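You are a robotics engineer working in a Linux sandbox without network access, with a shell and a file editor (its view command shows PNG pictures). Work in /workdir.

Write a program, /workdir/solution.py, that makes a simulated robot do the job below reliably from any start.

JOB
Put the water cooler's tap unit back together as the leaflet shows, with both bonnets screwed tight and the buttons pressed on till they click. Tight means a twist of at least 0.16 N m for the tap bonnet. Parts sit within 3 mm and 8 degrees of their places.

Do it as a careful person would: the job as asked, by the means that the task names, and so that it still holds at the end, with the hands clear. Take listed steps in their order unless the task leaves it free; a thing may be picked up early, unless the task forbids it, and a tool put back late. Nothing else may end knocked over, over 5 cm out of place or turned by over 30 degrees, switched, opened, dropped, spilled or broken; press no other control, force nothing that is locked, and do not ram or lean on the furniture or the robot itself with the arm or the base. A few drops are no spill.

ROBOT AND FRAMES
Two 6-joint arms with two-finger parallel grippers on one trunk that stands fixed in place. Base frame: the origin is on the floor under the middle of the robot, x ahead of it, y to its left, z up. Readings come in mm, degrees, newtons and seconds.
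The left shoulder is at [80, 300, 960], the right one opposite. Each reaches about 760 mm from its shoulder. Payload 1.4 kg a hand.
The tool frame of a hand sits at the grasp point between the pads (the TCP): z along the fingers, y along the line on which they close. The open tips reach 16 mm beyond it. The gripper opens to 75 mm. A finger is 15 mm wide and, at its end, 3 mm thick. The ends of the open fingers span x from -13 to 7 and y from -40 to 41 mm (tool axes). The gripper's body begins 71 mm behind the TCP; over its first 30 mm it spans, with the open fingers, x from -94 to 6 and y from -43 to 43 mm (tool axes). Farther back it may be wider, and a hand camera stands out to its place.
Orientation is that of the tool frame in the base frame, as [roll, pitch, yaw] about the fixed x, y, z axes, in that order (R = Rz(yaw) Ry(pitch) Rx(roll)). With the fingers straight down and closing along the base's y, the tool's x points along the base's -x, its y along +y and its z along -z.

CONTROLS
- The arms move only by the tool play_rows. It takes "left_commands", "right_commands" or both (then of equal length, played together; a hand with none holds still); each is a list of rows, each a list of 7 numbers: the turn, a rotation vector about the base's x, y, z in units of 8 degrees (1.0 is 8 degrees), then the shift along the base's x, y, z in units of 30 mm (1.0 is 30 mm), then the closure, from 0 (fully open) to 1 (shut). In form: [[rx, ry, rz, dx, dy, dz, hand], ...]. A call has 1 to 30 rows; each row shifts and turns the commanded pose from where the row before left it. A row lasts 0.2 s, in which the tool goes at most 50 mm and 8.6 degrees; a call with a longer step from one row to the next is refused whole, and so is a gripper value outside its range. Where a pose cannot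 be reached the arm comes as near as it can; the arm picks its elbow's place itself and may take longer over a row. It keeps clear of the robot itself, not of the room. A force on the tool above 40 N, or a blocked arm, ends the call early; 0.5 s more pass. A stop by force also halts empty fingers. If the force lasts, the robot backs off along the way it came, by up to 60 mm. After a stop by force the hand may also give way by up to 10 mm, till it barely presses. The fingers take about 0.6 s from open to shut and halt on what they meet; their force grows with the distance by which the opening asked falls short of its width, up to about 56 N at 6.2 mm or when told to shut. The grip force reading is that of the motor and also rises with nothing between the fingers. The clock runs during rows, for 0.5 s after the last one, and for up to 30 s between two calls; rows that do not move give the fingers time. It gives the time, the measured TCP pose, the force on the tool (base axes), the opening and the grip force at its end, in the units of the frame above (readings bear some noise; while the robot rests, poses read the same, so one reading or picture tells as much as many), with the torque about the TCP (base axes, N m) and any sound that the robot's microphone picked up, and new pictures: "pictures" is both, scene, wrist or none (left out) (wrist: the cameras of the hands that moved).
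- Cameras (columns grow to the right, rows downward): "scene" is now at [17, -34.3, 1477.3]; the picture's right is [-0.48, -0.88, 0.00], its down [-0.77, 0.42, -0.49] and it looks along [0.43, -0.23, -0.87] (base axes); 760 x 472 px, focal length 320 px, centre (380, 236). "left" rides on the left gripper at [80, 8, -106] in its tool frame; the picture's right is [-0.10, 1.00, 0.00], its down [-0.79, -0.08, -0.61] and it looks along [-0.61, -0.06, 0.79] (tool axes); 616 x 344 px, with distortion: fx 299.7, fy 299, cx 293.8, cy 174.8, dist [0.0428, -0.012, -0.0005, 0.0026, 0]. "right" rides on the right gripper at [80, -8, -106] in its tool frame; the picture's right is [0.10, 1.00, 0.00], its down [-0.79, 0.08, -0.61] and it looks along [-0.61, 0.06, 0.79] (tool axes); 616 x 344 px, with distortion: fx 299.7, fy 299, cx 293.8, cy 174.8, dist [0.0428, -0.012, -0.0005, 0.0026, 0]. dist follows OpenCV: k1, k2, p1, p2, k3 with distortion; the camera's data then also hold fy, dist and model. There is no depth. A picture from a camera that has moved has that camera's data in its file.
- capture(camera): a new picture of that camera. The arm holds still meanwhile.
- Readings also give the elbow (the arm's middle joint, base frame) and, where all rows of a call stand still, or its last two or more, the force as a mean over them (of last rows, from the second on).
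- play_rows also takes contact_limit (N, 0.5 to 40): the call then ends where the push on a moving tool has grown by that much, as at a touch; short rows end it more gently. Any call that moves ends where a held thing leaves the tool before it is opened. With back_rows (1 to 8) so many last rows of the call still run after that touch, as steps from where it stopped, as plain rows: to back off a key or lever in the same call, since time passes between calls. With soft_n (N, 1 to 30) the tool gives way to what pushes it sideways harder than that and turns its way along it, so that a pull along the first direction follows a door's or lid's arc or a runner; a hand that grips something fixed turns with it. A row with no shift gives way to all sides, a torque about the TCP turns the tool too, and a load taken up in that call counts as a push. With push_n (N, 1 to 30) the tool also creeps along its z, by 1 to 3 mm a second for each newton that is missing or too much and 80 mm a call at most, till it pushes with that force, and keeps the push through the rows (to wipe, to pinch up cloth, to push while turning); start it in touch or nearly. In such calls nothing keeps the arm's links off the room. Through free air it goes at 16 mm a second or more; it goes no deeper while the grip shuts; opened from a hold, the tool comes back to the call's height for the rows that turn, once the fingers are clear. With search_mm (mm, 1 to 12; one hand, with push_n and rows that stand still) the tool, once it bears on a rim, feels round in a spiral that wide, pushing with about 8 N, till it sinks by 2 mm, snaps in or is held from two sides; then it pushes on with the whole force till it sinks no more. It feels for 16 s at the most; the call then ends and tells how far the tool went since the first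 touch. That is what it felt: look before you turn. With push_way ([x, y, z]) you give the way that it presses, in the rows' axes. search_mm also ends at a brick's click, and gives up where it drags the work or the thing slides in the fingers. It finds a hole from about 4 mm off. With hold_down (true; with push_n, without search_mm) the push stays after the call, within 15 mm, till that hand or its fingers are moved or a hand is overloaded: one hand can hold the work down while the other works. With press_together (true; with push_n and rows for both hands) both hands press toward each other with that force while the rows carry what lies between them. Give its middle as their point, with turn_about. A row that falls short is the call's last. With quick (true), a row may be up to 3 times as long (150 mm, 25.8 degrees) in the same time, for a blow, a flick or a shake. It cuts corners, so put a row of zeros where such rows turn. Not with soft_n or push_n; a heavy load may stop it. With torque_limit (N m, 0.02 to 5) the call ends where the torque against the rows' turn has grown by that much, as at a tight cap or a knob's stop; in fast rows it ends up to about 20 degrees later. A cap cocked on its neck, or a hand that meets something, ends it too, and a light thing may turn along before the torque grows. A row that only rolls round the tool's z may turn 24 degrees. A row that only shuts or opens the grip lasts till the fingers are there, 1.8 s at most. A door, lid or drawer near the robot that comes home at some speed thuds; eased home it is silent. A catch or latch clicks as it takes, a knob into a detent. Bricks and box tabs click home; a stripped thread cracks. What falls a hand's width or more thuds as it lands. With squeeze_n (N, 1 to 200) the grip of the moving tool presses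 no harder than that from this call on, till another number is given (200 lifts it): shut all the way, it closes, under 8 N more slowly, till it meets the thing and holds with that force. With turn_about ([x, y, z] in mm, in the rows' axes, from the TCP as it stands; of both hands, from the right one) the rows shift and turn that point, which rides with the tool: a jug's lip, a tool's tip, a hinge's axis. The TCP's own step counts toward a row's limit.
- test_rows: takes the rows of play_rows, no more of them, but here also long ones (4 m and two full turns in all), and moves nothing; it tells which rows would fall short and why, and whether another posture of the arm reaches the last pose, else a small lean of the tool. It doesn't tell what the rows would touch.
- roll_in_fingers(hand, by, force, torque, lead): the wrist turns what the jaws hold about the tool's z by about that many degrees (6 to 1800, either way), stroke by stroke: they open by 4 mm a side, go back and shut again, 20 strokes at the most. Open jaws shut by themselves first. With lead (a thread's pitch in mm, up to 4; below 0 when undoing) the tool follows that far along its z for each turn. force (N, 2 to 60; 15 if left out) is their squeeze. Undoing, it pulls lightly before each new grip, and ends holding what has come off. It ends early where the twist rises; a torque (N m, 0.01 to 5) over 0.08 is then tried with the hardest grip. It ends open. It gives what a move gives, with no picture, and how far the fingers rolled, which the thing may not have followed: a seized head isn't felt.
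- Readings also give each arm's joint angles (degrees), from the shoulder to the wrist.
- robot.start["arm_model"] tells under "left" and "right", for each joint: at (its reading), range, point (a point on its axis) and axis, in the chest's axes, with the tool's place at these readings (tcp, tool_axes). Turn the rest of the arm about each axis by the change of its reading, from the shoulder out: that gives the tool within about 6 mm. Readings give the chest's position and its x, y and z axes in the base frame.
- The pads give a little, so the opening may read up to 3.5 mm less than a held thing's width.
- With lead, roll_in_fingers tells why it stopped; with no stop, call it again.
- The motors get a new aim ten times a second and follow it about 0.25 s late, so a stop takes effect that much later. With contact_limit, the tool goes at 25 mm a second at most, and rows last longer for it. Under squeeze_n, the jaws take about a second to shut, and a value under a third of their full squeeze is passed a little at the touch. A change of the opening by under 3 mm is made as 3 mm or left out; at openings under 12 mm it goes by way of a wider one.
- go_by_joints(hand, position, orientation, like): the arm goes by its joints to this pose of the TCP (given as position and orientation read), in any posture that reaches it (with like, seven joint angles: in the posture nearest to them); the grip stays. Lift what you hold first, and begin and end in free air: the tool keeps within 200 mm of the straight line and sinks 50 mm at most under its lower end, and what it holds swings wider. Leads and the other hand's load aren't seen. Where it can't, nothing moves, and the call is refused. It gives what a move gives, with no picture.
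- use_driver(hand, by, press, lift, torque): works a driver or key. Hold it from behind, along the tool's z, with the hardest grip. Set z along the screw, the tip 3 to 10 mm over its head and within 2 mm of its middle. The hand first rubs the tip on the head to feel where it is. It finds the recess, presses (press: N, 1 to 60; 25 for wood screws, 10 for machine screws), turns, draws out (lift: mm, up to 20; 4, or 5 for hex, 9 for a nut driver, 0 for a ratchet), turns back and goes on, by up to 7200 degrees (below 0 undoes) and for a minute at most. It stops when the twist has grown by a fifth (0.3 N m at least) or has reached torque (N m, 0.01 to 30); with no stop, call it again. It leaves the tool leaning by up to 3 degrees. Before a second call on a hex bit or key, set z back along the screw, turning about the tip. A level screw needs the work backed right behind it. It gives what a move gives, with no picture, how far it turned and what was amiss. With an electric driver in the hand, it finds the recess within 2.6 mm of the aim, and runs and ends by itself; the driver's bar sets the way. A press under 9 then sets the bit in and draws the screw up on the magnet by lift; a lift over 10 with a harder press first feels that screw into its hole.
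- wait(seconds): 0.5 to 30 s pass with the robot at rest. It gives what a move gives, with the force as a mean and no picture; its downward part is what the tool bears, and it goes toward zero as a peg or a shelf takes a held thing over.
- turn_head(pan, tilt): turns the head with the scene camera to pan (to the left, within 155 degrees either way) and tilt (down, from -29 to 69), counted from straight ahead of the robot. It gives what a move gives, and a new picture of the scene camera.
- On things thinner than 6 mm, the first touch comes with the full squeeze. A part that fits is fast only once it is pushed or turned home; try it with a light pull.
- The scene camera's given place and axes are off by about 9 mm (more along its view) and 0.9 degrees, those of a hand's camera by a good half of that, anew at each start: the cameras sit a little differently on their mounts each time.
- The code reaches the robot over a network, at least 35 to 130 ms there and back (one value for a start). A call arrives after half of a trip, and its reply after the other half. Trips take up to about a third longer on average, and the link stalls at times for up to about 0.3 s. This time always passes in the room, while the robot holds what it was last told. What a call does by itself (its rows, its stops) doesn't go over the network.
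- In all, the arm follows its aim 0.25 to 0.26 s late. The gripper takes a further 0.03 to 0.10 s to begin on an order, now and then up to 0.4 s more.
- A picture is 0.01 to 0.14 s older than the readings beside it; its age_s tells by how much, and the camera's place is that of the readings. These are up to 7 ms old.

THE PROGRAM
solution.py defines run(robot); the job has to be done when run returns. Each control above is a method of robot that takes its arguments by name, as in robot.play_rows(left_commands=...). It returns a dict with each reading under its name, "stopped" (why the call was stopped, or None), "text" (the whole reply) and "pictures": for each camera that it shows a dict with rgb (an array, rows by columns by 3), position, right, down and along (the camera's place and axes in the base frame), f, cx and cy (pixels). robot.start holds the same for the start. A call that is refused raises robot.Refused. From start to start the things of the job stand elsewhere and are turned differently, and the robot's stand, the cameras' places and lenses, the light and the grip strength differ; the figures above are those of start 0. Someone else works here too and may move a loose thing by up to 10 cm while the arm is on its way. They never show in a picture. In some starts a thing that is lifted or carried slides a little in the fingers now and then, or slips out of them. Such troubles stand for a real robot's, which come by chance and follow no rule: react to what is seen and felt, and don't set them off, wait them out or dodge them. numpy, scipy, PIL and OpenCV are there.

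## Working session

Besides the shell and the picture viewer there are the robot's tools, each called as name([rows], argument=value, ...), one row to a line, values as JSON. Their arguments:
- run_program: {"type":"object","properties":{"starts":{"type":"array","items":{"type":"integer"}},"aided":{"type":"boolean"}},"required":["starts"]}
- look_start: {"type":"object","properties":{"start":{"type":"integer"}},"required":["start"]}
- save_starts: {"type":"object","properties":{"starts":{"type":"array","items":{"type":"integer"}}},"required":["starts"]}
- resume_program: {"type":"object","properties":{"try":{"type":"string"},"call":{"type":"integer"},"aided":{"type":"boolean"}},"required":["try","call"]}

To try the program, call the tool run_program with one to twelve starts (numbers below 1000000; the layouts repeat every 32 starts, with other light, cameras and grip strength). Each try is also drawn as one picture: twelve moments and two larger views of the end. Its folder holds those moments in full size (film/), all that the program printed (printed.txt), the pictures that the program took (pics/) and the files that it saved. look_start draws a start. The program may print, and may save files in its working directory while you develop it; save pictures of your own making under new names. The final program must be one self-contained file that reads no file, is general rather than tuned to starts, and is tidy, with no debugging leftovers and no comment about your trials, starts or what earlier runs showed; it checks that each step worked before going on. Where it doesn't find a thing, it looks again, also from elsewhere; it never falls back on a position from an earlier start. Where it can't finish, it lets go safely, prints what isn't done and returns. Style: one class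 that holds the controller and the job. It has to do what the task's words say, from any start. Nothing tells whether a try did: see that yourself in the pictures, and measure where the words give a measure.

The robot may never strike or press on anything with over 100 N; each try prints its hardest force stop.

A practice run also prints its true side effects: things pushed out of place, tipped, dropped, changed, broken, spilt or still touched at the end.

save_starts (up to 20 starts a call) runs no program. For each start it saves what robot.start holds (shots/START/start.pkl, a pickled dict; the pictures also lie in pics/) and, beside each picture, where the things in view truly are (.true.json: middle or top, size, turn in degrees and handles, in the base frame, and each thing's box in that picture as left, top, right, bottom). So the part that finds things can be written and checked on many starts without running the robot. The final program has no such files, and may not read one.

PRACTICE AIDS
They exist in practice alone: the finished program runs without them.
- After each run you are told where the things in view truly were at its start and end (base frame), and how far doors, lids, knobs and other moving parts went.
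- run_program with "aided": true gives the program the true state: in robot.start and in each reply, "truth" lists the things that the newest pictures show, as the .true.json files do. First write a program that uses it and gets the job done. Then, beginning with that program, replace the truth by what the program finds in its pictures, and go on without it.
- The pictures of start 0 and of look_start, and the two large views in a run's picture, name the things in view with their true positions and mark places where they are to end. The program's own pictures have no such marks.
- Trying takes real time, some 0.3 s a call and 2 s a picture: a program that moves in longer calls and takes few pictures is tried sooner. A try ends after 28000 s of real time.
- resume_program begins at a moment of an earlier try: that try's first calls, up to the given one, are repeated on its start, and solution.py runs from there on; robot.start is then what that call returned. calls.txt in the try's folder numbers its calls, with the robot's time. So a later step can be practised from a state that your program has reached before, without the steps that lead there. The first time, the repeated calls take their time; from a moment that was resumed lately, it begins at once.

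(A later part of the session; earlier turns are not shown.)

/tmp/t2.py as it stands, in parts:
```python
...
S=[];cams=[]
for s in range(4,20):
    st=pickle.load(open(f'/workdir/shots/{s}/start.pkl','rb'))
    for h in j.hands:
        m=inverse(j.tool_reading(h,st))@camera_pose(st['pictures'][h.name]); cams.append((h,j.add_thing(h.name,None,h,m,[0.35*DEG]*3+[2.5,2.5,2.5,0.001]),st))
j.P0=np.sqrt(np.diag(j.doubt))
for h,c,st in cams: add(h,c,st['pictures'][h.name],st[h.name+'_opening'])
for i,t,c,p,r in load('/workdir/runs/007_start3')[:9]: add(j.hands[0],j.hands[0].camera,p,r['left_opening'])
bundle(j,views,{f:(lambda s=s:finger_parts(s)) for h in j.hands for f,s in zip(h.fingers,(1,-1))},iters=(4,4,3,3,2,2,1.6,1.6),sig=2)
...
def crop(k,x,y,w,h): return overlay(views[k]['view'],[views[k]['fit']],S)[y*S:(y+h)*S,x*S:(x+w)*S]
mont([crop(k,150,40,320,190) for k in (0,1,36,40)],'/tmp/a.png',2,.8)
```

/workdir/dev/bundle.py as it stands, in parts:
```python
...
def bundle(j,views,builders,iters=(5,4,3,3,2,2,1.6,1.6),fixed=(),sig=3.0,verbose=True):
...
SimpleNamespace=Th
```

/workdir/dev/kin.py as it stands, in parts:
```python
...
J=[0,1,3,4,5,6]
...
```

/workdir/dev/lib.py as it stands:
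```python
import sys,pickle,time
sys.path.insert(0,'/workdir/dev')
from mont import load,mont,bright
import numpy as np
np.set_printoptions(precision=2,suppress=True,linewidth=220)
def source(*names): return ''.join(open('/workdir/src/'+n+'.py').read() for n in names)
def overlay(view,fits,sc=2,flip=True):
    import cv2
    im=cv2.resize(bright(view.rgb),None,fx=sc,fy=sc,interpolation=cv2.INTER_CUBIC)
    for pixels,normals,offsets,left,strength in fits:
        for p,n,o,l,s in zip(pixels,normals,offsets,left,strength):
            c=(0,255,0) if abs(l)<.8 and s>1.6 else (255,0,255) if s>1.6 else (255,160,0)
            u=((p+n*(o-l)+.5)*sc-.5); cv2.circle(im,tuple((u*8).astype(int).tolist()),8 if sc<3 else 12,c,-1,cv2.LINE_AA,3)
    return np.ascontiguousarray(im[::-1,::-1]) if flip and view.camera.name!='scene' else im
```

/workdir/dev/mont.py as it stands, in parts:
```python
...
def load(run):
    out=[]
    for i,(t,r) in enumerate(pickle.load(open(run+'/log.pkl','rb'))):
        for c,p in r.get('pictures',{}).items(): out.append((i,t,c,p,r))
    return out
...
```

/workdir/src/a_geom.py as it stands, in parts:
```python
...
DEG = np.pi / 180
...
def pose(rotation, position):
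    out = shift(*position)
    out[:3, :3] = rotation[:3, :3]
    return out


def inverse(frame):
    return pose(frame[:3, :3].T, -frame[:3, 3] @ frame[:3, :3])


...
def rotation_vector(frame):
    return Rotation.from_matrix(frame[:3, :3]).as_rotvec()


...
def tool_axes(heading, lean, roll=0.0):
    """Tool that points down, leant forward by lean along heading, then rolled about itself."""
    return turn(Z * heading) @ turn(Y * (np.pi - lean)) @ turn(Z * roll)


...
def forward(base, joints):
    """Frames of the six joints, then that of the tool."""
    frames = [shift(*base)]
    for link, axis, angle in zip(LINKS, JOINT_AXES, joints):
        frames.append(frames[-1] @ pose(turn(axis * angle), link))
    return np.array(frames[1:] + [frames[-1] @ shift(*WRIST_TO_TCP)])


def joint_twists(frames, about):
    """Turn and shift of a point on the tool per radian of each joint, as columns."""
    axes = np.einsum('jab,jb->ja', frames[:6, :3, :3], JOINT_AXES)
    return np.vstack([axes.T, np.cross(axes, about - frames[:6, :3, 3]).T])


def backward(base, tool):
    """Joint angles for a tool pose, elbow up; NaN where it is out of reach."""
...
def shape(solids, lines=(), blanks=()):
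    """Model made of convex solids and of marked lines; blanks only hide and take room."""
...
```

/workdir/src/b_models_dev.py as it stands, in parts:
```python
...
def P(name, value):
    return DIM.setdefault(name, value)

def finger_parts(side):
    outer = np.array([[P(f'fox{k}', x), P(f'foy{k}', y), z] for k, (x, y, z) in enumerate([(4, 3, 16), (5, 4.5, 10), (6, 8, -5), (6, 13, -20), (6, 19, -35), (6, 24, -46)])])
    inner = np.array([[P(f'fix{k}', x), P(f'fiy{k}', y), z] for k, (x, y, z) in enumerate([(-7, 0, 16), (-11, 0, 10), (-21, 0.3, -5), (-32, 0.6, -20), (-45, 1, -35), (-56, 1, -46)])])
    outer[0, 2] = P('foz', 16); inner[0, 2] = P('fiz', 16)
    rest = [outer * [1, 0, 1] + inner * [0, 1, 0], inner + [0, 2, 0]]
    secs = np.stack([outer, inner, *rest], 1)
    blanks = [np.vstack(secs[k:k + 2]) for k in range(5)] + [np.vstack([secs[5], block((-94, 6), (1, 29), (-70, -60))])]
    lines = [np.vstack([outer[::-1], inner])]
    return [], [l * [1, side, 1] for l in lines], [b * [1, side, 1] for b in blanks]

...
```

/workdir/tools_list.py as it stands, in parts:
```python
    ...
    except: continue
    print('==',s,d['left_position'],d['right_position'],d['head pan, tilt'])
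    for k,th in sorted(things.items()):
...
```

View /tmp/a.png

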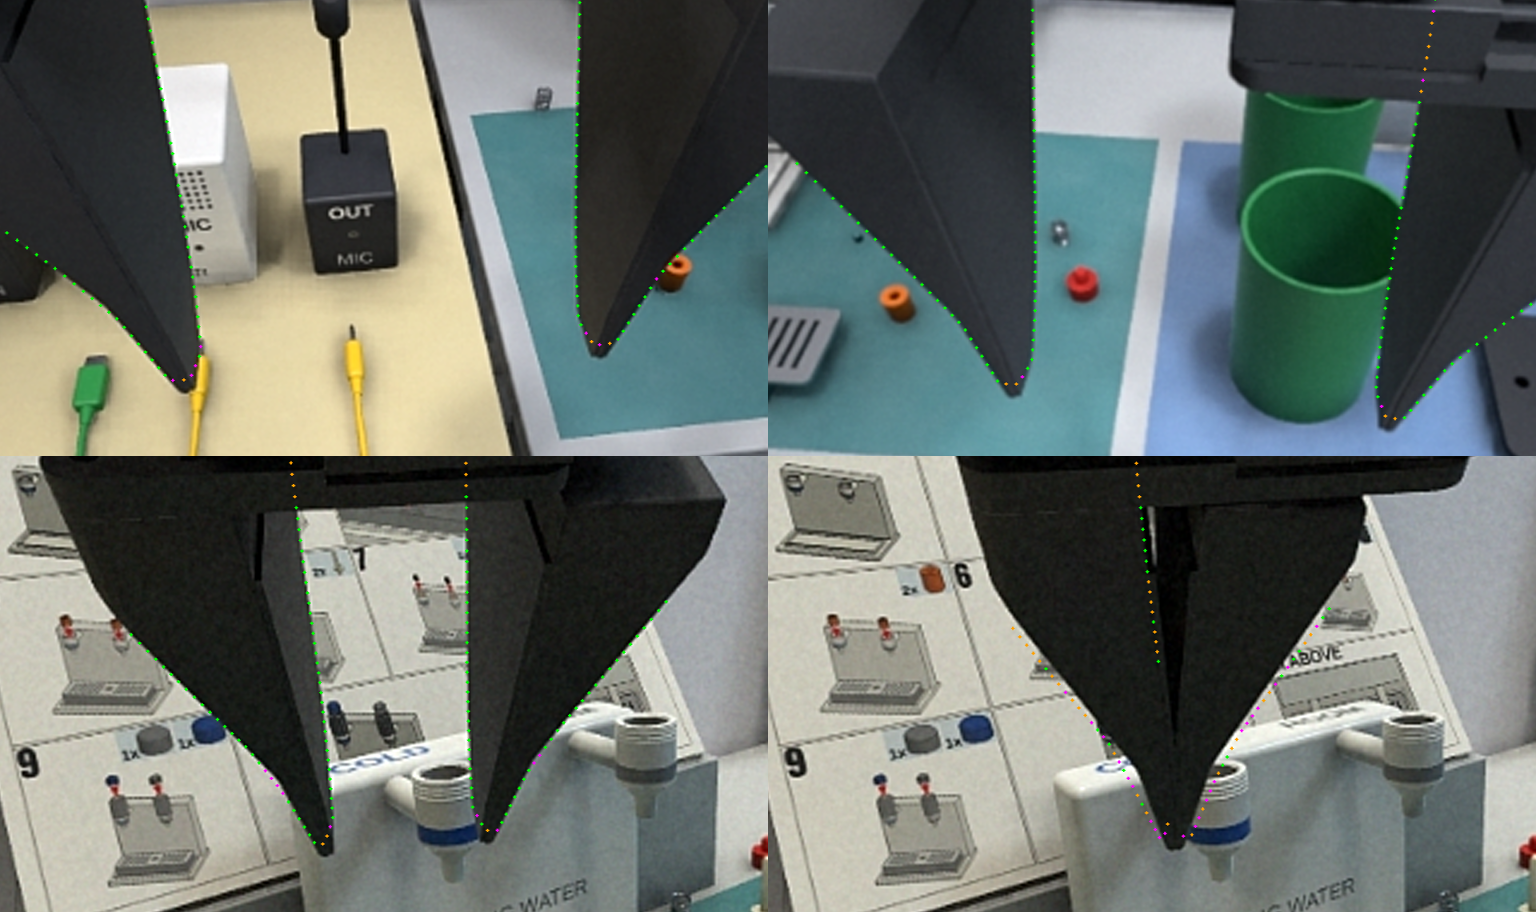

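```bash
cd /workdir && export OMP_NUM_THREADS=1 OPENBLAS_NUM_THREADS=1 && cat /tmp/o1.txt; python3 - <<'E'
s=open('src/b_models_dev.py').read()
s=s.replace("[(4, 3, 16), (5, 4.5, 10), (6, 8, -5), (6, 13, -20), (6, 19, -35), (6, 24, -46)]","[(5, 2, 16), (7, 3.2, 10), (7, 8.7, -12), (7, 12, -20), (7, 17.7, -35), (7, 22.3, -46)]")
s=s.replace("[(-7, 0, 16), (-11, 0, 10), (-21, 0.3, -5), (-32, 0.6, -20), (-45, 1, -35), (-56, 1, -46)]","[(3, 0, 16), (-10, 0, 10), (-23, 0.4, -5), (-36, 1.3, -20), (-48, 2, -33), (-53, 2, -38)]")
s=s.replace("P('foz', 16)","P('foz', 17)").replace("P('fiz', 16)","P('fiz', 17.5)")
open('src/b_models_dev.py','w').write(s)
E
sed -i 's/\[0.35\*DEG\]\*3+\[2.5,2.5,2.5,0.001\]/[0.3*DEG]*3+[3.5,3.5,3.5,0.001]/; s/)\[:9\]: add/)[:8]: add/; s/for k in (0,1,36,40)/for k in (0,1,36,39)/; s/^S=3/S=6/; s/crop(k,150,40,320,190)/crop(k,225,150,200,80)/; s/2,.8)/2,.75)/;s/range(4,20)/range(0,32)/; s/(0,1,36,39)/(0,1,68,71)/' /tmp/t2.py; python3 /tmp/t2.py
```

```text
bo_r0=17.27(0.03) bo_z0=-0.04(0.55) bo_r=17.27(0.04) bo_z1=41.66(0.57) bo_r2=14.69(0.07) bo_z2=45.99(0.55) bo_in=14.52(0.11) bo_hole=4.20(0.17) bu_r0=12.84(0.04) bu_r=12.74(0.05) bu_z1=13.10(0.12) bu_r2=11.25(0.09) reach 4 [0.81 0.25]
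reach 4 [0.92 0.13]
reach 3 [0.93 0.1 ]
reach 3 [0.95 0.11]
reach 2 [0.95 0.1 ]
reach 2 [0.95 0.1 ]
reach 1.6 [0.96 0.1 ]
reach 1.6 [0.95 0.1 ]
fox0=6.31(0.46) foy0=0.29(0.15) fox1=7.56(0.38) foy1=2.23(0.09) fox2=5.63(0.37) foy2=7.66(0.11) fox3=6.54(0.38) foy3=9.73(0.18) fox4=6.33(0.39) foy4=16.28(0.20) fox5=6.25(0.40) foy5=20.98(0.25) fix0=-2.17(0.50) fiy0=-0.06(0.11) fix1=-7.36(0.48) fiy1=-0.08(0.07) fix2=-20.69(0.46) fiy2=0.16(0.06) fix3=-34.68(0.46) fiy3=1.25(0.07) fix4=-46.50(0.53) fiy4=2.03(0.09) fix5=-51.86(1.16) fiy5=2.56(0.30) foz=13.49(0.50) fiz=13.19(0.39)
[-0.02 -0.04  0.02  0.4  -1.01 -0.74 -0.  ] [-0.06  0.   -0.02 -0.7  -0.78 -3.04 -0.  ] [0.23 0.21 0.19 4.16 3.09 5.74 0.01]
```

View /tmp/a.png

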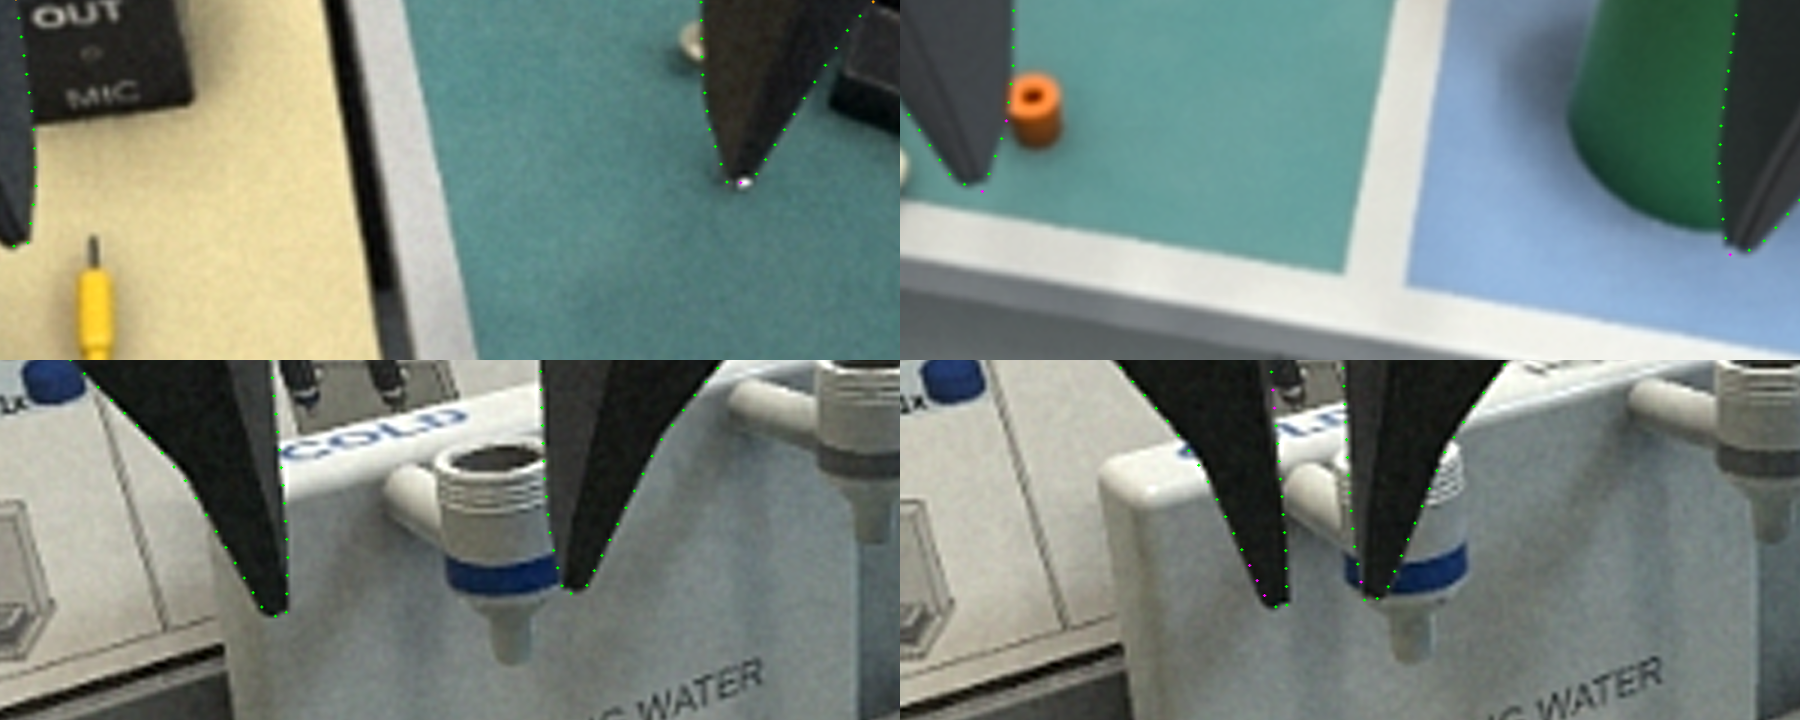

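```bash
cd /workdir
cat src/a_geom.py > solution.py; cat >> solution.py <<'E'
import pickle
np.set_printoptions(precision=2,suppress=True,linewidth=200)
def run(robot):
    h='left'; base=np.array([60,300,960.]); log=[]
    rd=lambda r: pose(Rotation.from_euler('xyz',r[h+'_orientation'],degrees=True).as_matrix(),r[h+'_position'])
    S=SimpleNamespace(cmd=rd(robot.start),g=0.)
    def play(qs,tag,**k):
        rows=[]
        for q in qs:
            T=forward(base,q)[-1]; rows.append([*map(float,rotation_vector(T@S.cmd.T[:4,:4] if 0 else pose(T[:3,:3]@S.cmd[:3,:3].T,[0,0,0]))/DEG/8),*map(float,(T-S.cmd)[:3,3]/30),S.g]); S.cmd=T
        r=robot.play_rows(left_commands=rows,**k); log.append((tag,qs[-1],backward(base,rd(r)),r)); return r
    def goto(q,tag='go',n=None,**k):
        q0=backward(base,S.cmd); n=n or int(np.abs(q-q0).max()/(3.5*DEG))+1
        return play([q0+(q-q0)*(i+1)/n for i in range(n)],tag,**k)
    q=backward(base,pose(tool_axes(-20*DEG,40*DEG),[480,150,980])); goto(q)
    for step,n in((.15,18),(-.15,24),(.15,18),(-.05,8),(-.5,5),(-.05,10)):
        for i in range(n): q=q+step*DEG; goto(q,f's{step}')
    for k in range(4): r=robot.wait(seconds=1); log.append(('wait',q,backward(base,rd(r)),r))
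    rng=np.random.default_rng(1)
    for k in range(16):
        q=q+rng.choice([-1,1],6)*rng.uniform(2,4,6)*DEG*[1,.7,.7,1,1,1]; goto(q,'rand',n=[1,3,6,12][k%4])
        r=robot.wait(seconds=.5); log.append(('wait',q,backward(base,rd(r)),r))
    db=np.array([.35,.9,.8,.5,.45,.4])*DEG
    for k in range(6):
        q=q+rng.choice([-1,1],6)*rng.uniform(2,3,6)*DEG*[1,.7,.7,1,1,1]; goto(q,'rand',n=3)
        play([q+db*a*(-1)**i for i,a in enumerate(np.linspace(1.8,.6,12))]+[q],'dither')
    S.g=1.
    tr=[t for t in robot.start['truth']]
    spot=np.array([420,215.,0])
    goto(backward(base,pose(tool_axes(-13*DEG,25*DEG),spot+[0,0,900])))
    for z in (800,770,760,755,750,745,740,735,730,725,720,715,710,700,710,720,730,740,750,760,800):
        r=goto(backward(base,pose(tool_axes(-13*DEG,25*DEG),spot+[0,0,z])),f'z{z}',n=3); r=robot.wait(seconds=.5); log.append((f'w{z}',log[-1][1],backward(base,rd(r)),r))
    pickle.dump(log,open('log.pkl','wb'))
E
sed -n '/^== 3 /,/^== 4 /p;/^== 8 /,/^== 9 /p' all_starts.txt | cut -c1-60
```

```text
== 3 [251.3, 472.0, 1022.1] [271.7, -450.5, 1023.3] [1.1, 55
   blue tap button [646.0, 144.0, 748.0] [26.0, 26.0, 17.0] 
   drip float [691.0, -294.0, 752.0] [22.0, 22.0, 24.0] -91.
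   drip grille [435.0, -125.0, 755.0] [170.0, 58.0, 9.0] -90
   drip pan [436.0, 57.0, 752.0] [170.0, 58.0, 24.0] 44.0 0 
   grey tap button [524.0, -151.0, 748.0] [26.0, 26.0, 17.0]
   tap bonnet [368.0, -287.0, 757.0] [35.0, 35.0, 46.0] 39.0
   tap bonnet [607.0, 260.0, 757.0] [35.0, 35.0, 46.0] -90.0
   tap plunger [447.0, 260.0, 766.0] [17.0, 17.0, 53.0] -39.
   tap plunger [633.0, -215.0, 766.0] [17.0, 17.0, 53.0] 75.
   tap seal [427.0, -245.0, 751.0] [18.0, 18.0, 22.0] 59.0 0
   tap seal [509.0, 278.0, 751.0] [18.0, 18.0, 22.0] 88.0 0 
   tap spring [539.0, 167.0, 748.0] [13.0, 13.0, 17.0] 172.0
   tap spring [675.0, -185.0, 748.0] [13.0, 13.0, 17.0] 22.0
== 4 [258.5, 464.3, 1023.5] [265.1, -458.3, 1024.4] [-16.6, 
== 8 [283.5, 174.2, 1025.9] [259.1, -87.4, 1025.8] [4.4, 60.
   blue tap button [501.0, 251.0, 748.0] [26.0, 26.0, 17.0] 
   cooler tap unit [510.0, -20.0, 829.0] [200.0, 130.0, 178.
   drip float [402.0, -333.0, 752.0] [22.0, 22.0, 24.0] 91.0
   drip grille [335.0, -125.0, 755.0] [170.0, 58.0, 9.0] -90
   drip pan [301.0, 89.0, 752.0] [170.0, 58.0, 24.0] -91.0 0
   grey tap button [408.0, -121.0, 748.0] [26.0, 26.0, 17.0]
   tap bonnet [348.0, 306.0, 757.0] [35.0, 35.0, 46.0] -101.
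   tap bonnet [480.0, -240.0, 757.0] [35.0, 35.0, 46.0] -137
   tap plunger [389.0, 208.0, 766.0] [17.0, 17.0, 53.0] -66.
   tap plunger [397.0, -194.0, 766.0] [17.0, 17.0, 53.0] -12
   tap seal [337.0, -266.0, 751.0] [18.0, 18.0, 22.0] -172.0
   tap seal [574.0, 257.0, 751.0] [18.0, 18.0, 22.0] -32.0 0
   tap spring [399.0, 27.0, 748.0] [13.0, 13.0, 17.0] 65.0 0
   tap spring [435.0, 110.0, 748.0] [13.0, 13.0, 17.0] 180.0
   tap unit leaflet [690.0, -16.0, 973.0] [420.0, 193.0, 265
== 9 [306.6, 298.5, 1024.9] [277.1, -183.6, 1025.1] [-12.0, 
```

```bash
cd /workdir && sed -i "s/    tr=\[t for t in robot.start\['truth'\]\]//; s/spot=np.array(\[420,215.,0\])/spot=np.array([470,200.,0])/; s/q=backward(base,pose(tool_axes(-20\*DEG,40\*DEG),\[480,150,980\]))/q=backward(base,pose(tool_axes(-20*DEG,40*DEG),[450,150,1000]))/" solution.py && grep -n "spot=\|450,150" solution.py
```

```text
337:    q=backward(base,pose(tool_axes(-20*DEG,40*DEG),[450,150,1000])); goto(q)
351:    spot=np.array([470,200.,0])
```

run_program(starts=[3,8])

```text
start 3: the program ran to its end; ended at 205 s after 175 calls; force stops 1, the hardest at 40 N; side effects: none; picture: runs/008_start3/film.png
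truly, at the start (base frame, mm): tap seal middle [509.0, 278.0, 751.0], turned 88.0 degrees; tap plunger middle [447.0, 260.0, 766.0], turned -39.0 degrees; tap spring middle [539.0, 167.0, 748.0], turned 172.0 degrees; tap seal middle [427.0, -245.0, 751.0], turned 59.0 degrees; tap plunger middle [633.0, -215.0, 766.0], turned 75.0 degrees; tap spring middle [675.0, -185.0, 748.0], turned 22.0 degrees; drip pan middle [436.0, 57.0, 752.0], turned 44.0 degrees; drip float middle [691.0, -294.0, 752.0], turned -91.0 degrees; drip grille middle [435.0, -125.0, 755.0], turned -90.0 degrees; tap bonnet middle [607.0, 260.0, 757.0], turned -90.0 degrees; blue tap button middle [646.0, 144.0, 748.0], turned 122.0 degrees; tap bonnet middle [368.0, -287.0, 757.0], turned 39.0 degrees; grey tap button middle [524.0, -151.0, 748.0], turned -98.0 degrees; yellow lead middle [318.0, 525.0, 743.0]; cup tube middle [458.0, -515.0, 805.0], turned -90.0 degrees; yellow plug middle [439.0, 477.0, 745.0], turned -90.0 degrees
truly, at the end (base frame, mm): tap seal middle [509.0, 278.0, 751.0], turned 88.0 degrees; tap plunger middle [447.0, 260.0, 766.0], turned -39.0 degrees; tap spring middle [539.0, 167.0, 748.0], turned 172.0 degrees; tap seal middle [427.0, -245.0, 751.0], turned 59.0 degrees; tap plunger middle [633.0, -215.0, 766.0], turned 75.0 degrees; tap spring middle [675.0, -185.0, 748.0], turned 22.0 degrees; drip pan middle [436.0, 57.0, 752.0], turned 44.0 degrees; drip float middle [691.0, -294.0, 752.0], turned -91.0 degrees; drip grille middle [435.0, -125.0, 755.0], turned -90.0 degrees; blue tap button middle [646.0, 144.0, 748.0], turned 122.0 degrees; tap bonnet middle [368.0, -287.0, 757.0], turned 39.0 degrees; grey tap button middle [524.0, -151.0, 748.0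], turned -98.0 degrees; cooler tap unit middle [610.0, -20.0, 829.0], turned -90.0 degrees; cup tube middle [458.0, -515.0, 805.0], turned -90.0 degrees; yellow plug middle [439.0, 477.0, 745.0], turned -90.0 degrees; yellow lead middle [318.0, 525.0, 743.0]

start 8: the program ran to its end; ended at 192 s after 175 calls; force stops 1, the hardest at 40 N; side effects: none; picture: runs/008_start8/film.png
truly, at the start (base frame, mm): tap seal middle [574.0, 257.0, 751.0], turned -32.0 degrees; tap plunger middle [389.0, 208.0, 766.0], turned -66.0 degrees; tap spring middle [399.0, 27.0, 748.0], turned 65.0 degrees; tap seal middle [337.0, -266.0, 751.0], turned -172.0 degrees; tap plunger middle [397.0, -194.0, 766.0], turned -122.0 degrees; tap spring middle [435.0, 110.0, 748.0], turned 180.0 degrees; drip pan middle [301.0, 89.0, 752.0], turned -91.0 degrees; drip float middle [402.0, -333.0, 752.0], turned 91.0 degrees; drip grille middle [335.0, -125.0, 755.0], turned -90.0 degrees; tap bonnet middle [348.0, 306.0, 757.0], turned -101.0 degrees; blue tap button middle [501.0, 251.0, 748.0], turned 72.0 degrees; tap bonnet middle [480.0, -240.0, 757.0], turned -137.0 degrees; grey tap button middle [408.0, -121.0, 748.0], turned 159.0 degrees; cooler tap unit middle [510.0, -20.0, 829.0], turned -90.0 degrees; yellow plug middle [339.0, 477.0, 745.0], turned -90.0 degrees; tap unit leaflet middle [690.0, -16.0, 973.0], turned -90.0 degrees
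truly, at the end (base frame, mm): tap seal middle [574.0, 257.0, 751.0], turned -32.0 degrees; tap plunger middle [389.0, 208.0, 766.0], turned -66.0 degrees; tap spring middle [399.0, 27.0, 748.0], turned 65.0 degrees; tap seal middle [337.0, -266.0, 751.0], turned -172.0 degrees; tap plunger middle [397.0, -194.0, 766.0], turned -122.0 degrees; tap spring middle [435.0, 110.0, 748.0], turned 180.0 degrees; drip pan middle [301.0, 89.0, 752.0], turned -91.0 degrees; drip float middle [402.0, -333.0, 752.0], turned 91.0 degrees; drip grille middle [335.0, -125.0, 755.0], turned -90.0 degrees; tap bonnet middle [348.0, 306.0, 757.0], turned -101.0 degrees; blue tap button middle [501.0, 251.0, 748.0], turned 72.0 degrees; tap bonnet middle [480.0, -240.0, 757.0], turned -137.0 degrees; grey tap button middle [408.0, -121.0, 748.0], turned 159.0 degrees; cooler tap unit middle [510.0, -20.0, 829.0], turned -90.0 degrees; tap unit leaflet middle [690.0, -16.0, 973.0], turned -90.0 degrees; yellow plug middle [339.0, 477.0, 745.0], turned -90.0 degrees
```

```bash
cd /workdir && cat > /tmp/t.py <<'E'
import sys; sys.path.insert(0,'/workdir/dev')
from lib import *
exec(source('a_geom'))
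import matplotlib; matplotlib.use('Agg'); import matplotlib.pyplot as plt
fig,ax=plt.subplots(4,1,figsize=(16,14))
for k,s in enumerate((3,8)):
    L=pickle.load(open(f'runs/008_start{s}/log.pkl','rb'))
    n=[i for i,l in enumerate(L) if l[0]=='w800'][0]
    C=np.array([l[1] for l in L[:n]])/DEG; Q=np.array([l[2] for l in L[:n]])/DEG
    ax[2*k].plot(Q[:88]-C[0],'.-'); ax[2*k].plot(C[:88,0]-C[0,0],'k'); ax[2*k].grid(); ax[2*k].legend(range(1,7))
    ax[2*k+1].plot((C-Q)[84:],'.-'); ax[2*k+1].grid(); ax[2*k+1].set_xticks(range(n-84)); ax[2*k+1].set_xticklabels([l[0][0] for l in L[84:n]])
    base=np.array([60,300,960.])
    for t,c,q,r in L[n:]:
        F=np.array(r['left_force']); J=joint_twists(forward(base,q),forward(base,q)[-1][:3,3]); tau=J[3:].T@F/1000+J[:3].T@r['left_torque']
        print(t,r['left_position'],F,r['left_torque'],'dq',(c-q)/DEG,'tau',tau,r['stopped'])
    print([l[3]['text'] for l in L if l[3]['stopped']])
plt.tight_layout(); plt.savefig('/tmp/a.png',dpi=90)
E
python3 /tmp/t.py
```

```text
Traceback (most recent call last):
  File "/tmp/t.py", line 4, in <module>
    import matplotlib; matplotlib.use('Agg'); import matplotlib.pyplot as plt
    ^^^^^^^^^^^^^^^^^
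ModuleNotFoundError: No module named 'matplotlib'
```

View /tmp/a.png

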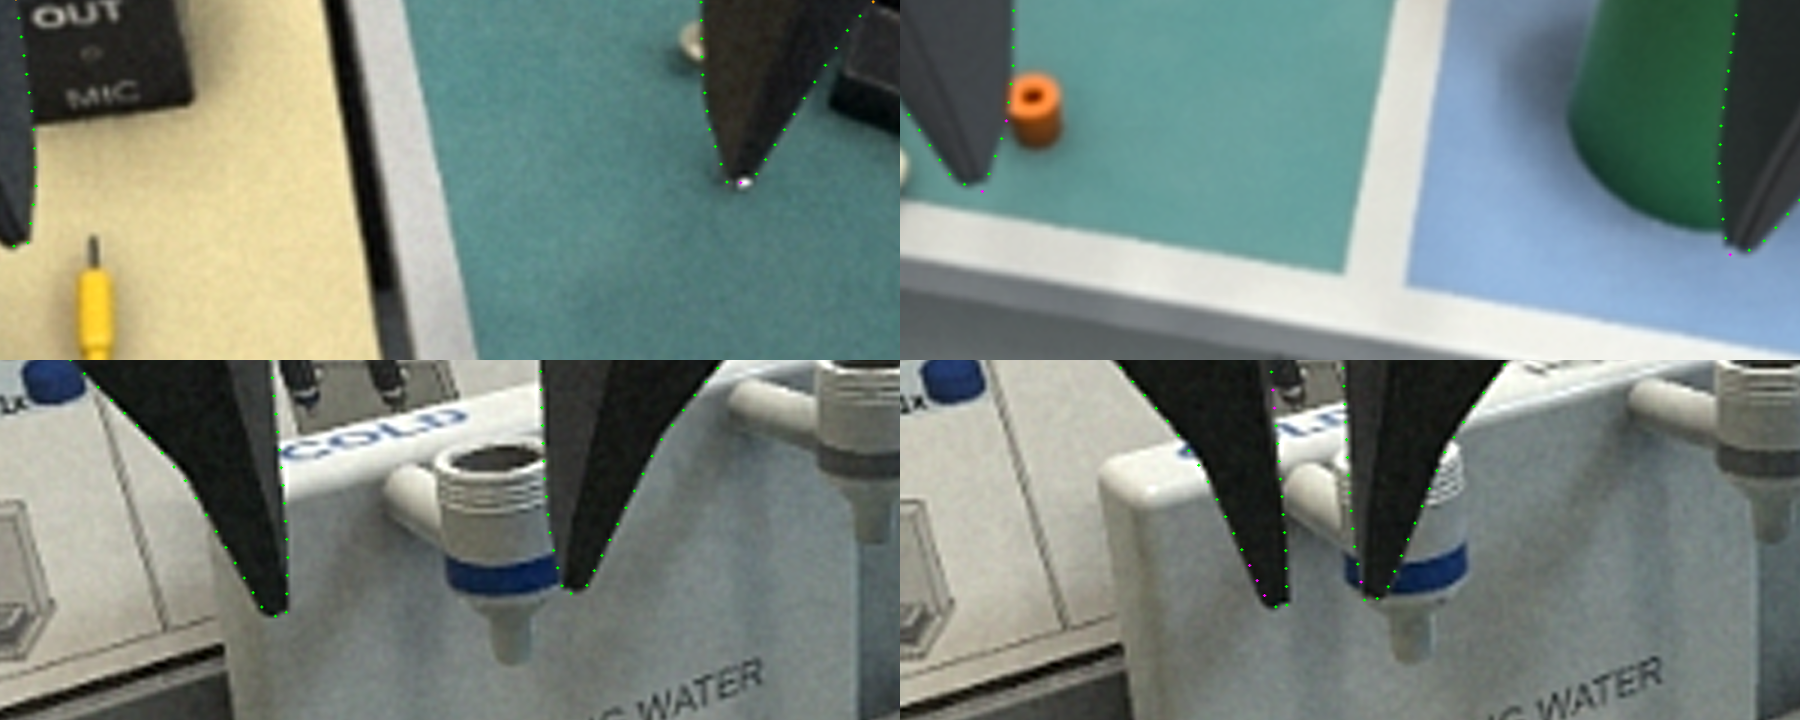

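```bash
cd /workdir && cat >> dev/lib.py <<'E'
def plot(Y,w=1500,h=300,labels=None,lim=None,grid=0.5):
    import cv2
    Y=np.array(Y,float); im=np.full((h,w,3),255,np.uint8); lo,hi=lim or (np.nanmin(Y),np.nanmax(Y))
    fy=lambda v:int(h-14-(v-lo)/(hi-lo+1e-9)*(h-24)); fx=lambda i:int(40+i*(w-50)/max(1,len(Y)-1))
    for g in np.arange(np.ceil(lo/grid)*grid,hi,grid): cv2.line(im,(40,fy(g)),(w,fy(g)),(210,210,210),1); cv2.putText(im,f'{g:.1f}',(2,fy(g)+4),0,.4,(0,0,0),1)
    C=[(255,0,0),(0,160,0),(0,0,255),(230,160,0),(200,0,200),(0,190,190),(0,0,0)]
    for k in range(Y.shape[1]):
        P=np.array([(fx(i),fy(v)) for i,v in enumerate(Y[:,k])]); cv2.polylines(im,[P],False,C[k%7],1,cv2.LINE_AA)
        for p in P: cv2.circle(im,tuple(p.tolist()),2,C[k%7],-1)
    for i,l in enumerate(labels or []): cv2.putText(im,l,(fx(i)-3,h-2),0,.4,(0,0,0),1)
    return im
E
cat > /tmp/t.py <<'E'
import sys; sys.path.insert(0,'/workdir/dev')
from lib import *
exec(source('a_geom'))
ims=[]
for k,s in enumerate((3,8)):
    L=pickle.load(open(f'runs/008_start{s}/log.pkl','rb'))
    n=[i for i,l in enumerate(L) if l[0]=='w800'][0]
    C=np.array([l[1] for l in L[:n]])/DEG; Q=np.array([l[2] for l in L[:n]])/DEG
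    ims.append(plot(np.c_[Q[:88]-C[0],C[:88,0]-C[0,0]],h=380))
    ims.append(plot((C-Q)[84:],labels=[l[0][0] for l in L[84:n]]))
    base=np.array([60,300,960.])
    for t,c,q,r in L[n:]:
        if t[0]!='w' and not r['stopped']: continue
        F=np.array(r['left_force']); J=joint_twists(forward(base,q),forward(base,q)[-1][:3,3]); tau=J[3:].T@F/1000+J[:3].T@r['left_torque']
        if s==3 or t[1:] in('750','740','730','720'): print(t,r['left_position'],F,'dq',(c-q)/DEG,'tau',tau,r['stopped'])
    if s==3: print([l[3]['text'] for l in L if l[3]['stopped']])
cv2.imwrite('/tmp/a.png',np.vstack(ims)[...,::-1])
E
python3 /tmp/t.py
```

```text
w800 [475.7, 196.1, 805.5] [ 1.6 -1.4  0.1] dq [ 0.17 -0.03  1.37 -0.63 -0.29  0.42] tau [-0.45 -0.3  -0.71 -0.42  0.19 -0.03] None
w770 [472.8, 196.0, 775.0] [0.1 0.  0.4] dq [ 0.28  0.43  0.53 -0.36 -0.29  0.43] tau [ 0.02 -0.16 -0.12 -0.02  0.02 -0.02] None
w760 [472.9, 196.2, 765.0] [ 0.1 -0.6  0.7] dq [ 0.25  0.46  0.51 -0.36 -0.3   0.4 ] tau [-0.23 -0.33 -0.27 -0.1   0.12 -0.05] None
w755 [472.2, 196.4, 761.3] [-0.2  0.2  1. ] dq [ 0.24  0.73  0.44 -0.66 -0.3   0.4 ] tau [ 0.06 -0.35 -0.14 -0.   -0.   -0.  ] None
w750 [472.9, 196.6, 757.1] [-1.2  0.2  3.4] dq [ 0.19  0.82  0.5  -0.71 -0.32  0.35] tau [-0.02 -1.08 -0.28  0.12  0.01 -0.02] None
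w745 [472.9, 196.0, 756.6] [-1.9  0.1  7.1] dq [ 0.32  1.51  0.63 -1.54 -0.17  0.46] tau [-0.14 -2.45 -0.92  0.03  0.07 -0.04] None
w740 [472.8, 195.8, 756.2] [-3.2  0.3 10.4] dq [ 0.34  2.26  0.69 -2.34 -0.2   0.39] tau [-0.22 -3.47 -1.12  0.19  0.11 -0.02] None
w735 [473.0, 196.4, 755.8] [-4.1  1.4 13.1] dq [ 0.26  3.    0.75 -3.15 -0.2   0.41] tau [ 0.18 -4.32 -1.3   0.29 -0.07 -0.01] None
w730 [473.0, 196.4, 755.3] [-7.1  1.9 17.2] dq [ 0.26  3.75  0.78 -3.92 -0.2   0.41] tau [ 0.05 -5.33 -1.01  0.77  0.03 -0.01] None
w725 [473.1, 196.5, 754.9] [-10.    1.5  19.9] dq [ 0.24  4.51  0.8  -4.71 -0.2   0.39] tau [-0.4  -5.89 -0.56  1.22  0.17 -0.06] None
w720 [473.1, 196.4, 754.6] [-10.9   2.3  23.1] dq [ 0.25  5.25  0.92 -5.67 -0.2   0.4 ] tau [-0.16 -6.93 -0.86  1.31  0.1  -0.05] None
w715 [473.1, 196.3, 754.2] [-11.1   2.2  27. ] dq [ 0.27  6.04  0.89 -6.43 -0.19  0.42] tau [-0.25 -8.48 -1.73  1.1   0.12 -0.02] None
w710 [473.3, 196.7, 753.8] [-13.5   3.6  30.5] dq [ 0.24  6.83  0.86 -7.19 -0.1   0.4 ] tau [ 0.09 -9.33 -1.45  1.52 -0.03  0.01] None
z700 [469.5, 198.3, 756.8] [-2.   0.9  7.2] dq [  0.26   8.9    1.59 -11.59   0.13   0.33] tau [ 0.19 -2.42 -0.8   0.14 -0.07 -0.  ] stopped in row 3 (left hand): the force on the tool passed its limit at 40 N (the readings are from after the stop); the commanded pose is now the measured one
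w700 [469.7, 198.3, 756.9] [-2.3  1.4  6.4] dq [  0.25   8.93   1.53 -11.46   0.13   0.33] tau [ 0.34 -2.01 -0.43  0.29 -0.15  0.05] None
w710 [470.0, 198.3, 757.4] [-0.3  0.1  0.6] dq [  0.25   7.21   1.79 -10.     0.17   0.41] tau [-0.03 -0.15  0.01  0.07 -0.01  0.05] None
w720 [469.7, 198.4, 763.0] [ 0.5 -0.1 -0.7] dq [ 0.2   6.43  1.82 -9.15  0.01  0.28] tau [ 0.02  0.16 -0.06 -0.1  -0.   -0.01] None
w730 [467.7, 198.7, 771.3] [ 0.6  0.1 -0.9] dq [ 0.22  6.18  1.79 -9.07  0.02  0.3 ] tau [ 0.11  0.27  0.01 -0.07 -0.05  0.  ] None
w740 [467.9, 198.9, 781.6] [ 0.2  0.7 -0.9] dq [ 0.19  5.91  2.34 -9.46  0.04  0.37] tau [ 0.29  0.36  0.22  0.05 -0.1   0.05] None
w750 [466.9, 198.8, 790.8] [0.5 0.6 0.4] dq [ 0.23  5.67  2.51 -9.48  0.02  0.31] tau [ 0.32 -0.22 -0.24 -0.11 -0.16  0.02] None
w760 [468.4, 198.8, 800.9] [ 0.3 -0.6 -0.7] dq [ 0.18  5.24  3.18 -9.63 -0.    0.27] tau [-0.19  0.21  0.01 -0.07  0.09 -0.04] None
w800 [470.0, 197.9, 842.6] [-0.4  0.1 -0.2] dq [  0.25   4.06   5.19 -10.35   0.03   0.33] tau [ 0.01  0.11  0.18  0.09  0.   -0.01] None
["time_s: 187.3\nleft_position: [469.5, 198.3, 756.8]\nleft_orientation: [-180.0, 23.9, 167.1]\nleft_force: [-2.0, 0.9, 7.2]\nleft_torque: [0.0, 0.04, 0.02]\nleft_opening: 0.0\nleft_finger_force: 0.7\nleft_joint angles: [14.0, 37.9, 0.0, 109.5, 8.6, 90.4, 1.1]\nleft_elbow: [237.0, 256.0, 1167.9]\nright_position: [271.7, -450.5, 1023.2]\nright_orientation: [-179.3, 0.0, 179.8]\nright_force: [-0.1, 0.4, 0.4]\nright_torque: [0.01, 0.01, 0.01]\nright_opening: 74.9\nright_finger_force: 0.0\nright_joint angles: [-30.1, 5.7, 0.0, 88.7, 85.2, 90.7, -29.9]\nright_elbow: [100.1, -323.0, 1222.9]\nleft joints allow a turn about the tool's z of: [120.0, -120.0]\nchest position: [-0.3, -0.0, 960.1]\nchest axes: [[1.0, -0.0001, 0.0002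], [0.0001, 1.0, 0.0], [-0.0002, 0.0, 1.0]]\nhead pan, tilt: [1.1, 55.7]\nstops so far: 1, the hardest at 40 N\nstopped in row 3 (left hand): the force on the tool passed its limit at 40 N (the readings are from after the stop); the commanded pose is now the measured one"]
w750 [472.1, 196.6, 759.1] [-1.6  0.3  4.5] dq [ 0.32  1.29  0.21 -0.8  -0.1   0.19] tau [-0.05 -1.43 -0.38  0.15  0.03  0.  ] None
w740 [472.1, 196.8, 758.1] [-4.4  0.5 11.6] dq [ 0.29  2.74  0.35 -2.38 -0.11  0.17] tau [-0.26 -3.76 -0.98  0.34  0.1  -0.01] None
w730 [472.2, 197.1, 757.4] [-8.1  1.5 18.1] dq [ 0.25  4.21  0.56 -4.17 -0.13  0.13] tau [-0.2  -5.56 -0.93  0.88  0.11 -0.05] None
w720 [472.0, 196.9, 756.5] [-10.5   2.4  24.6] dq [ 0.28  5.68  0.75 -6.03 -0.12  0.16] tau [-0.09 -7.59 -1.37  1.16  0.04 -0.01] None
w720 [467.7, 196.1, 765.0] [ 0.7 -1.2 -0.7] dq [ 0.36  6.79  1.85 -9.84 -0.51  0.25] tau [-0.41  0.08 -0.23 -0.2   0.15 -0.05] None
w730 [466.1, 197.0, 773.3] [ 0.4  0.5 -1.9] dq [ 0.29  6.44  2.04 -9.97 -0.54  0.18] tau [ 0.22  0.69  0.34  0.02 -0.06  0.03] None
w740 [466.9, 196.6, 783.8] [ 0.5 -0.1 -0.8] dq [ 0.32  6.23  2.45 -9.98 -0.53  0.21] tau [-0.02  0.23 -0.   -0.08  0.02  0.02] None
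w750 [466.9, 196.9, 793.8] [ 0.1  1.4 -0.2] dq [  0.28   5.93   2.95 -10.27  -0.55   0.17] tau [ 0.59  0.12  0.14  0.07 -0.19  0.03] None
```

View /tmp/a.png

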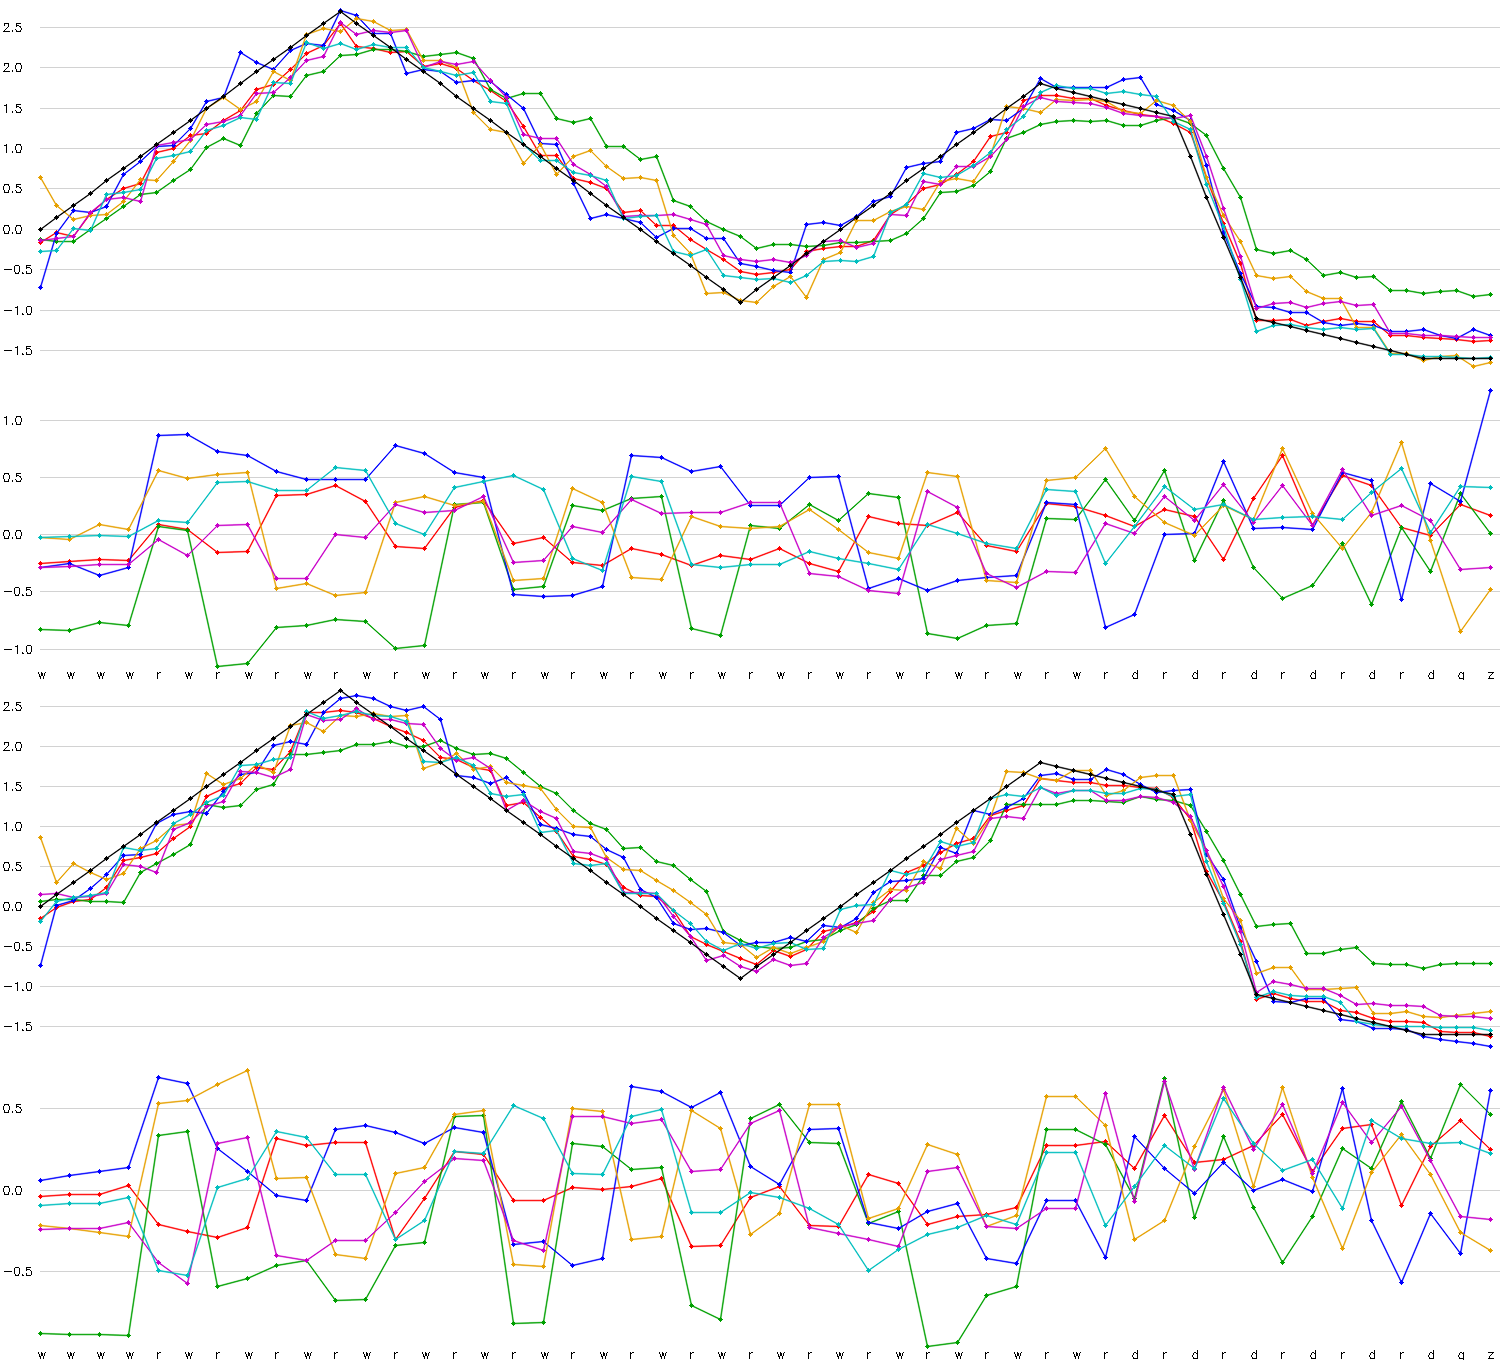

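```bash
cd /workdir && cat > /tmp/t.py <<'E'
import sys; sys.path.insert(0,'/workdir/dev')
from lib import *
exec(source('a_geom'))
ims=[];base=np.array([60,300,960.])
L=pickle.load(open(f'runs/008_start3/log.pkl','rb'))
n=88
Tc=[forward(base,l[1])[-1] for l in L[:n]]; Tq=[forward(base,l[2])[-1] for l in L[:n]]
ims.append(plot([(b-a)[:3,3] for a,b in zip(Tc,Tq)],grid=1))
ims.append(plot([rotation_vector(b@inverse(a))/DEG for a,b in zip(Tc,Tq)]))
ims.append(plot([(b-a)[:3,3] for a,b in zip(Tq,Tq[1:])],grid=1))
L=pickle.load(open(f'runs/007_start3/log.pkl','rb'))
E=[(np.array(r['left_position']),r['cmd']['left'][0]) for t,r in L[2:48]]
ims.append(plot([np.r_[a-E[0][0],b-E[0][1]] for a,b in E],grid=1,h=400))
cv2.imwrite('/tmp/a.png',np.vstack(ims)[...,::-1])
L=pickle.load(open(f'runs/008_start3/log.pkl','rb'))
print(np.diff([l[3]['time_s'] for l in L[:20]]))
print(np.array([l[3]['left_joint angles'] for l in L[:20]])[:,[0,1,3,4,5,6]].T)
E
python3 /tmp/t.py
```

```text
[0.8 0.9 0.8 0.8 0.9 0.8 0.8 0.9 0.8 0.8 0.8 0.9 0.8 0.8 0.8 0.9 0.8 0.8 0.9]
[[ 21.4  21.3  21.4  21.1  20.9  20.7  20.7  20.3  20.3  20.1  20.   19.9  19.8  19.5  19.5  19.3  19.1  19.   18.7  19. ]
 [  5.3   5.3   5.3   5.4   5.6   5.8   5.8   5.9   6.    6.2   6.5   6.6   6.6   6.9   7.1   7.1   7.4   7.4   7.7   7.6]
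 [100.  100.6 100.9 100.9 101.  101.2 101.6 101.7 101.8 101.9 102.3 102.3 102.8 102.8 102.8 102.9 102.9 103.  103.3 103.3]
 [ 34.5  34.1  34.   34.1  34.1  34.3  34.4  34.5  34.6  35.   35.4  35.5  35.4  35.4  35.7  35.7  36.3  36.3  36.4  36.6]
 [ 90.9  90.9  90.9  90.6  90.4  90.4  90.4  89.8  89.8  89.6  89.4  89.4  89.4  89.1  89.1  88.9  88.7  88.6  88.3  88.4]
 [  1.2   1.2   1.    1.    0.5   0.5   0.4   0.    0.    0.   -0.3  -0.3  -0.4  -0.4  -0.9  -0.8  -1.3  -1.3  -1.3  -1.3]]
```

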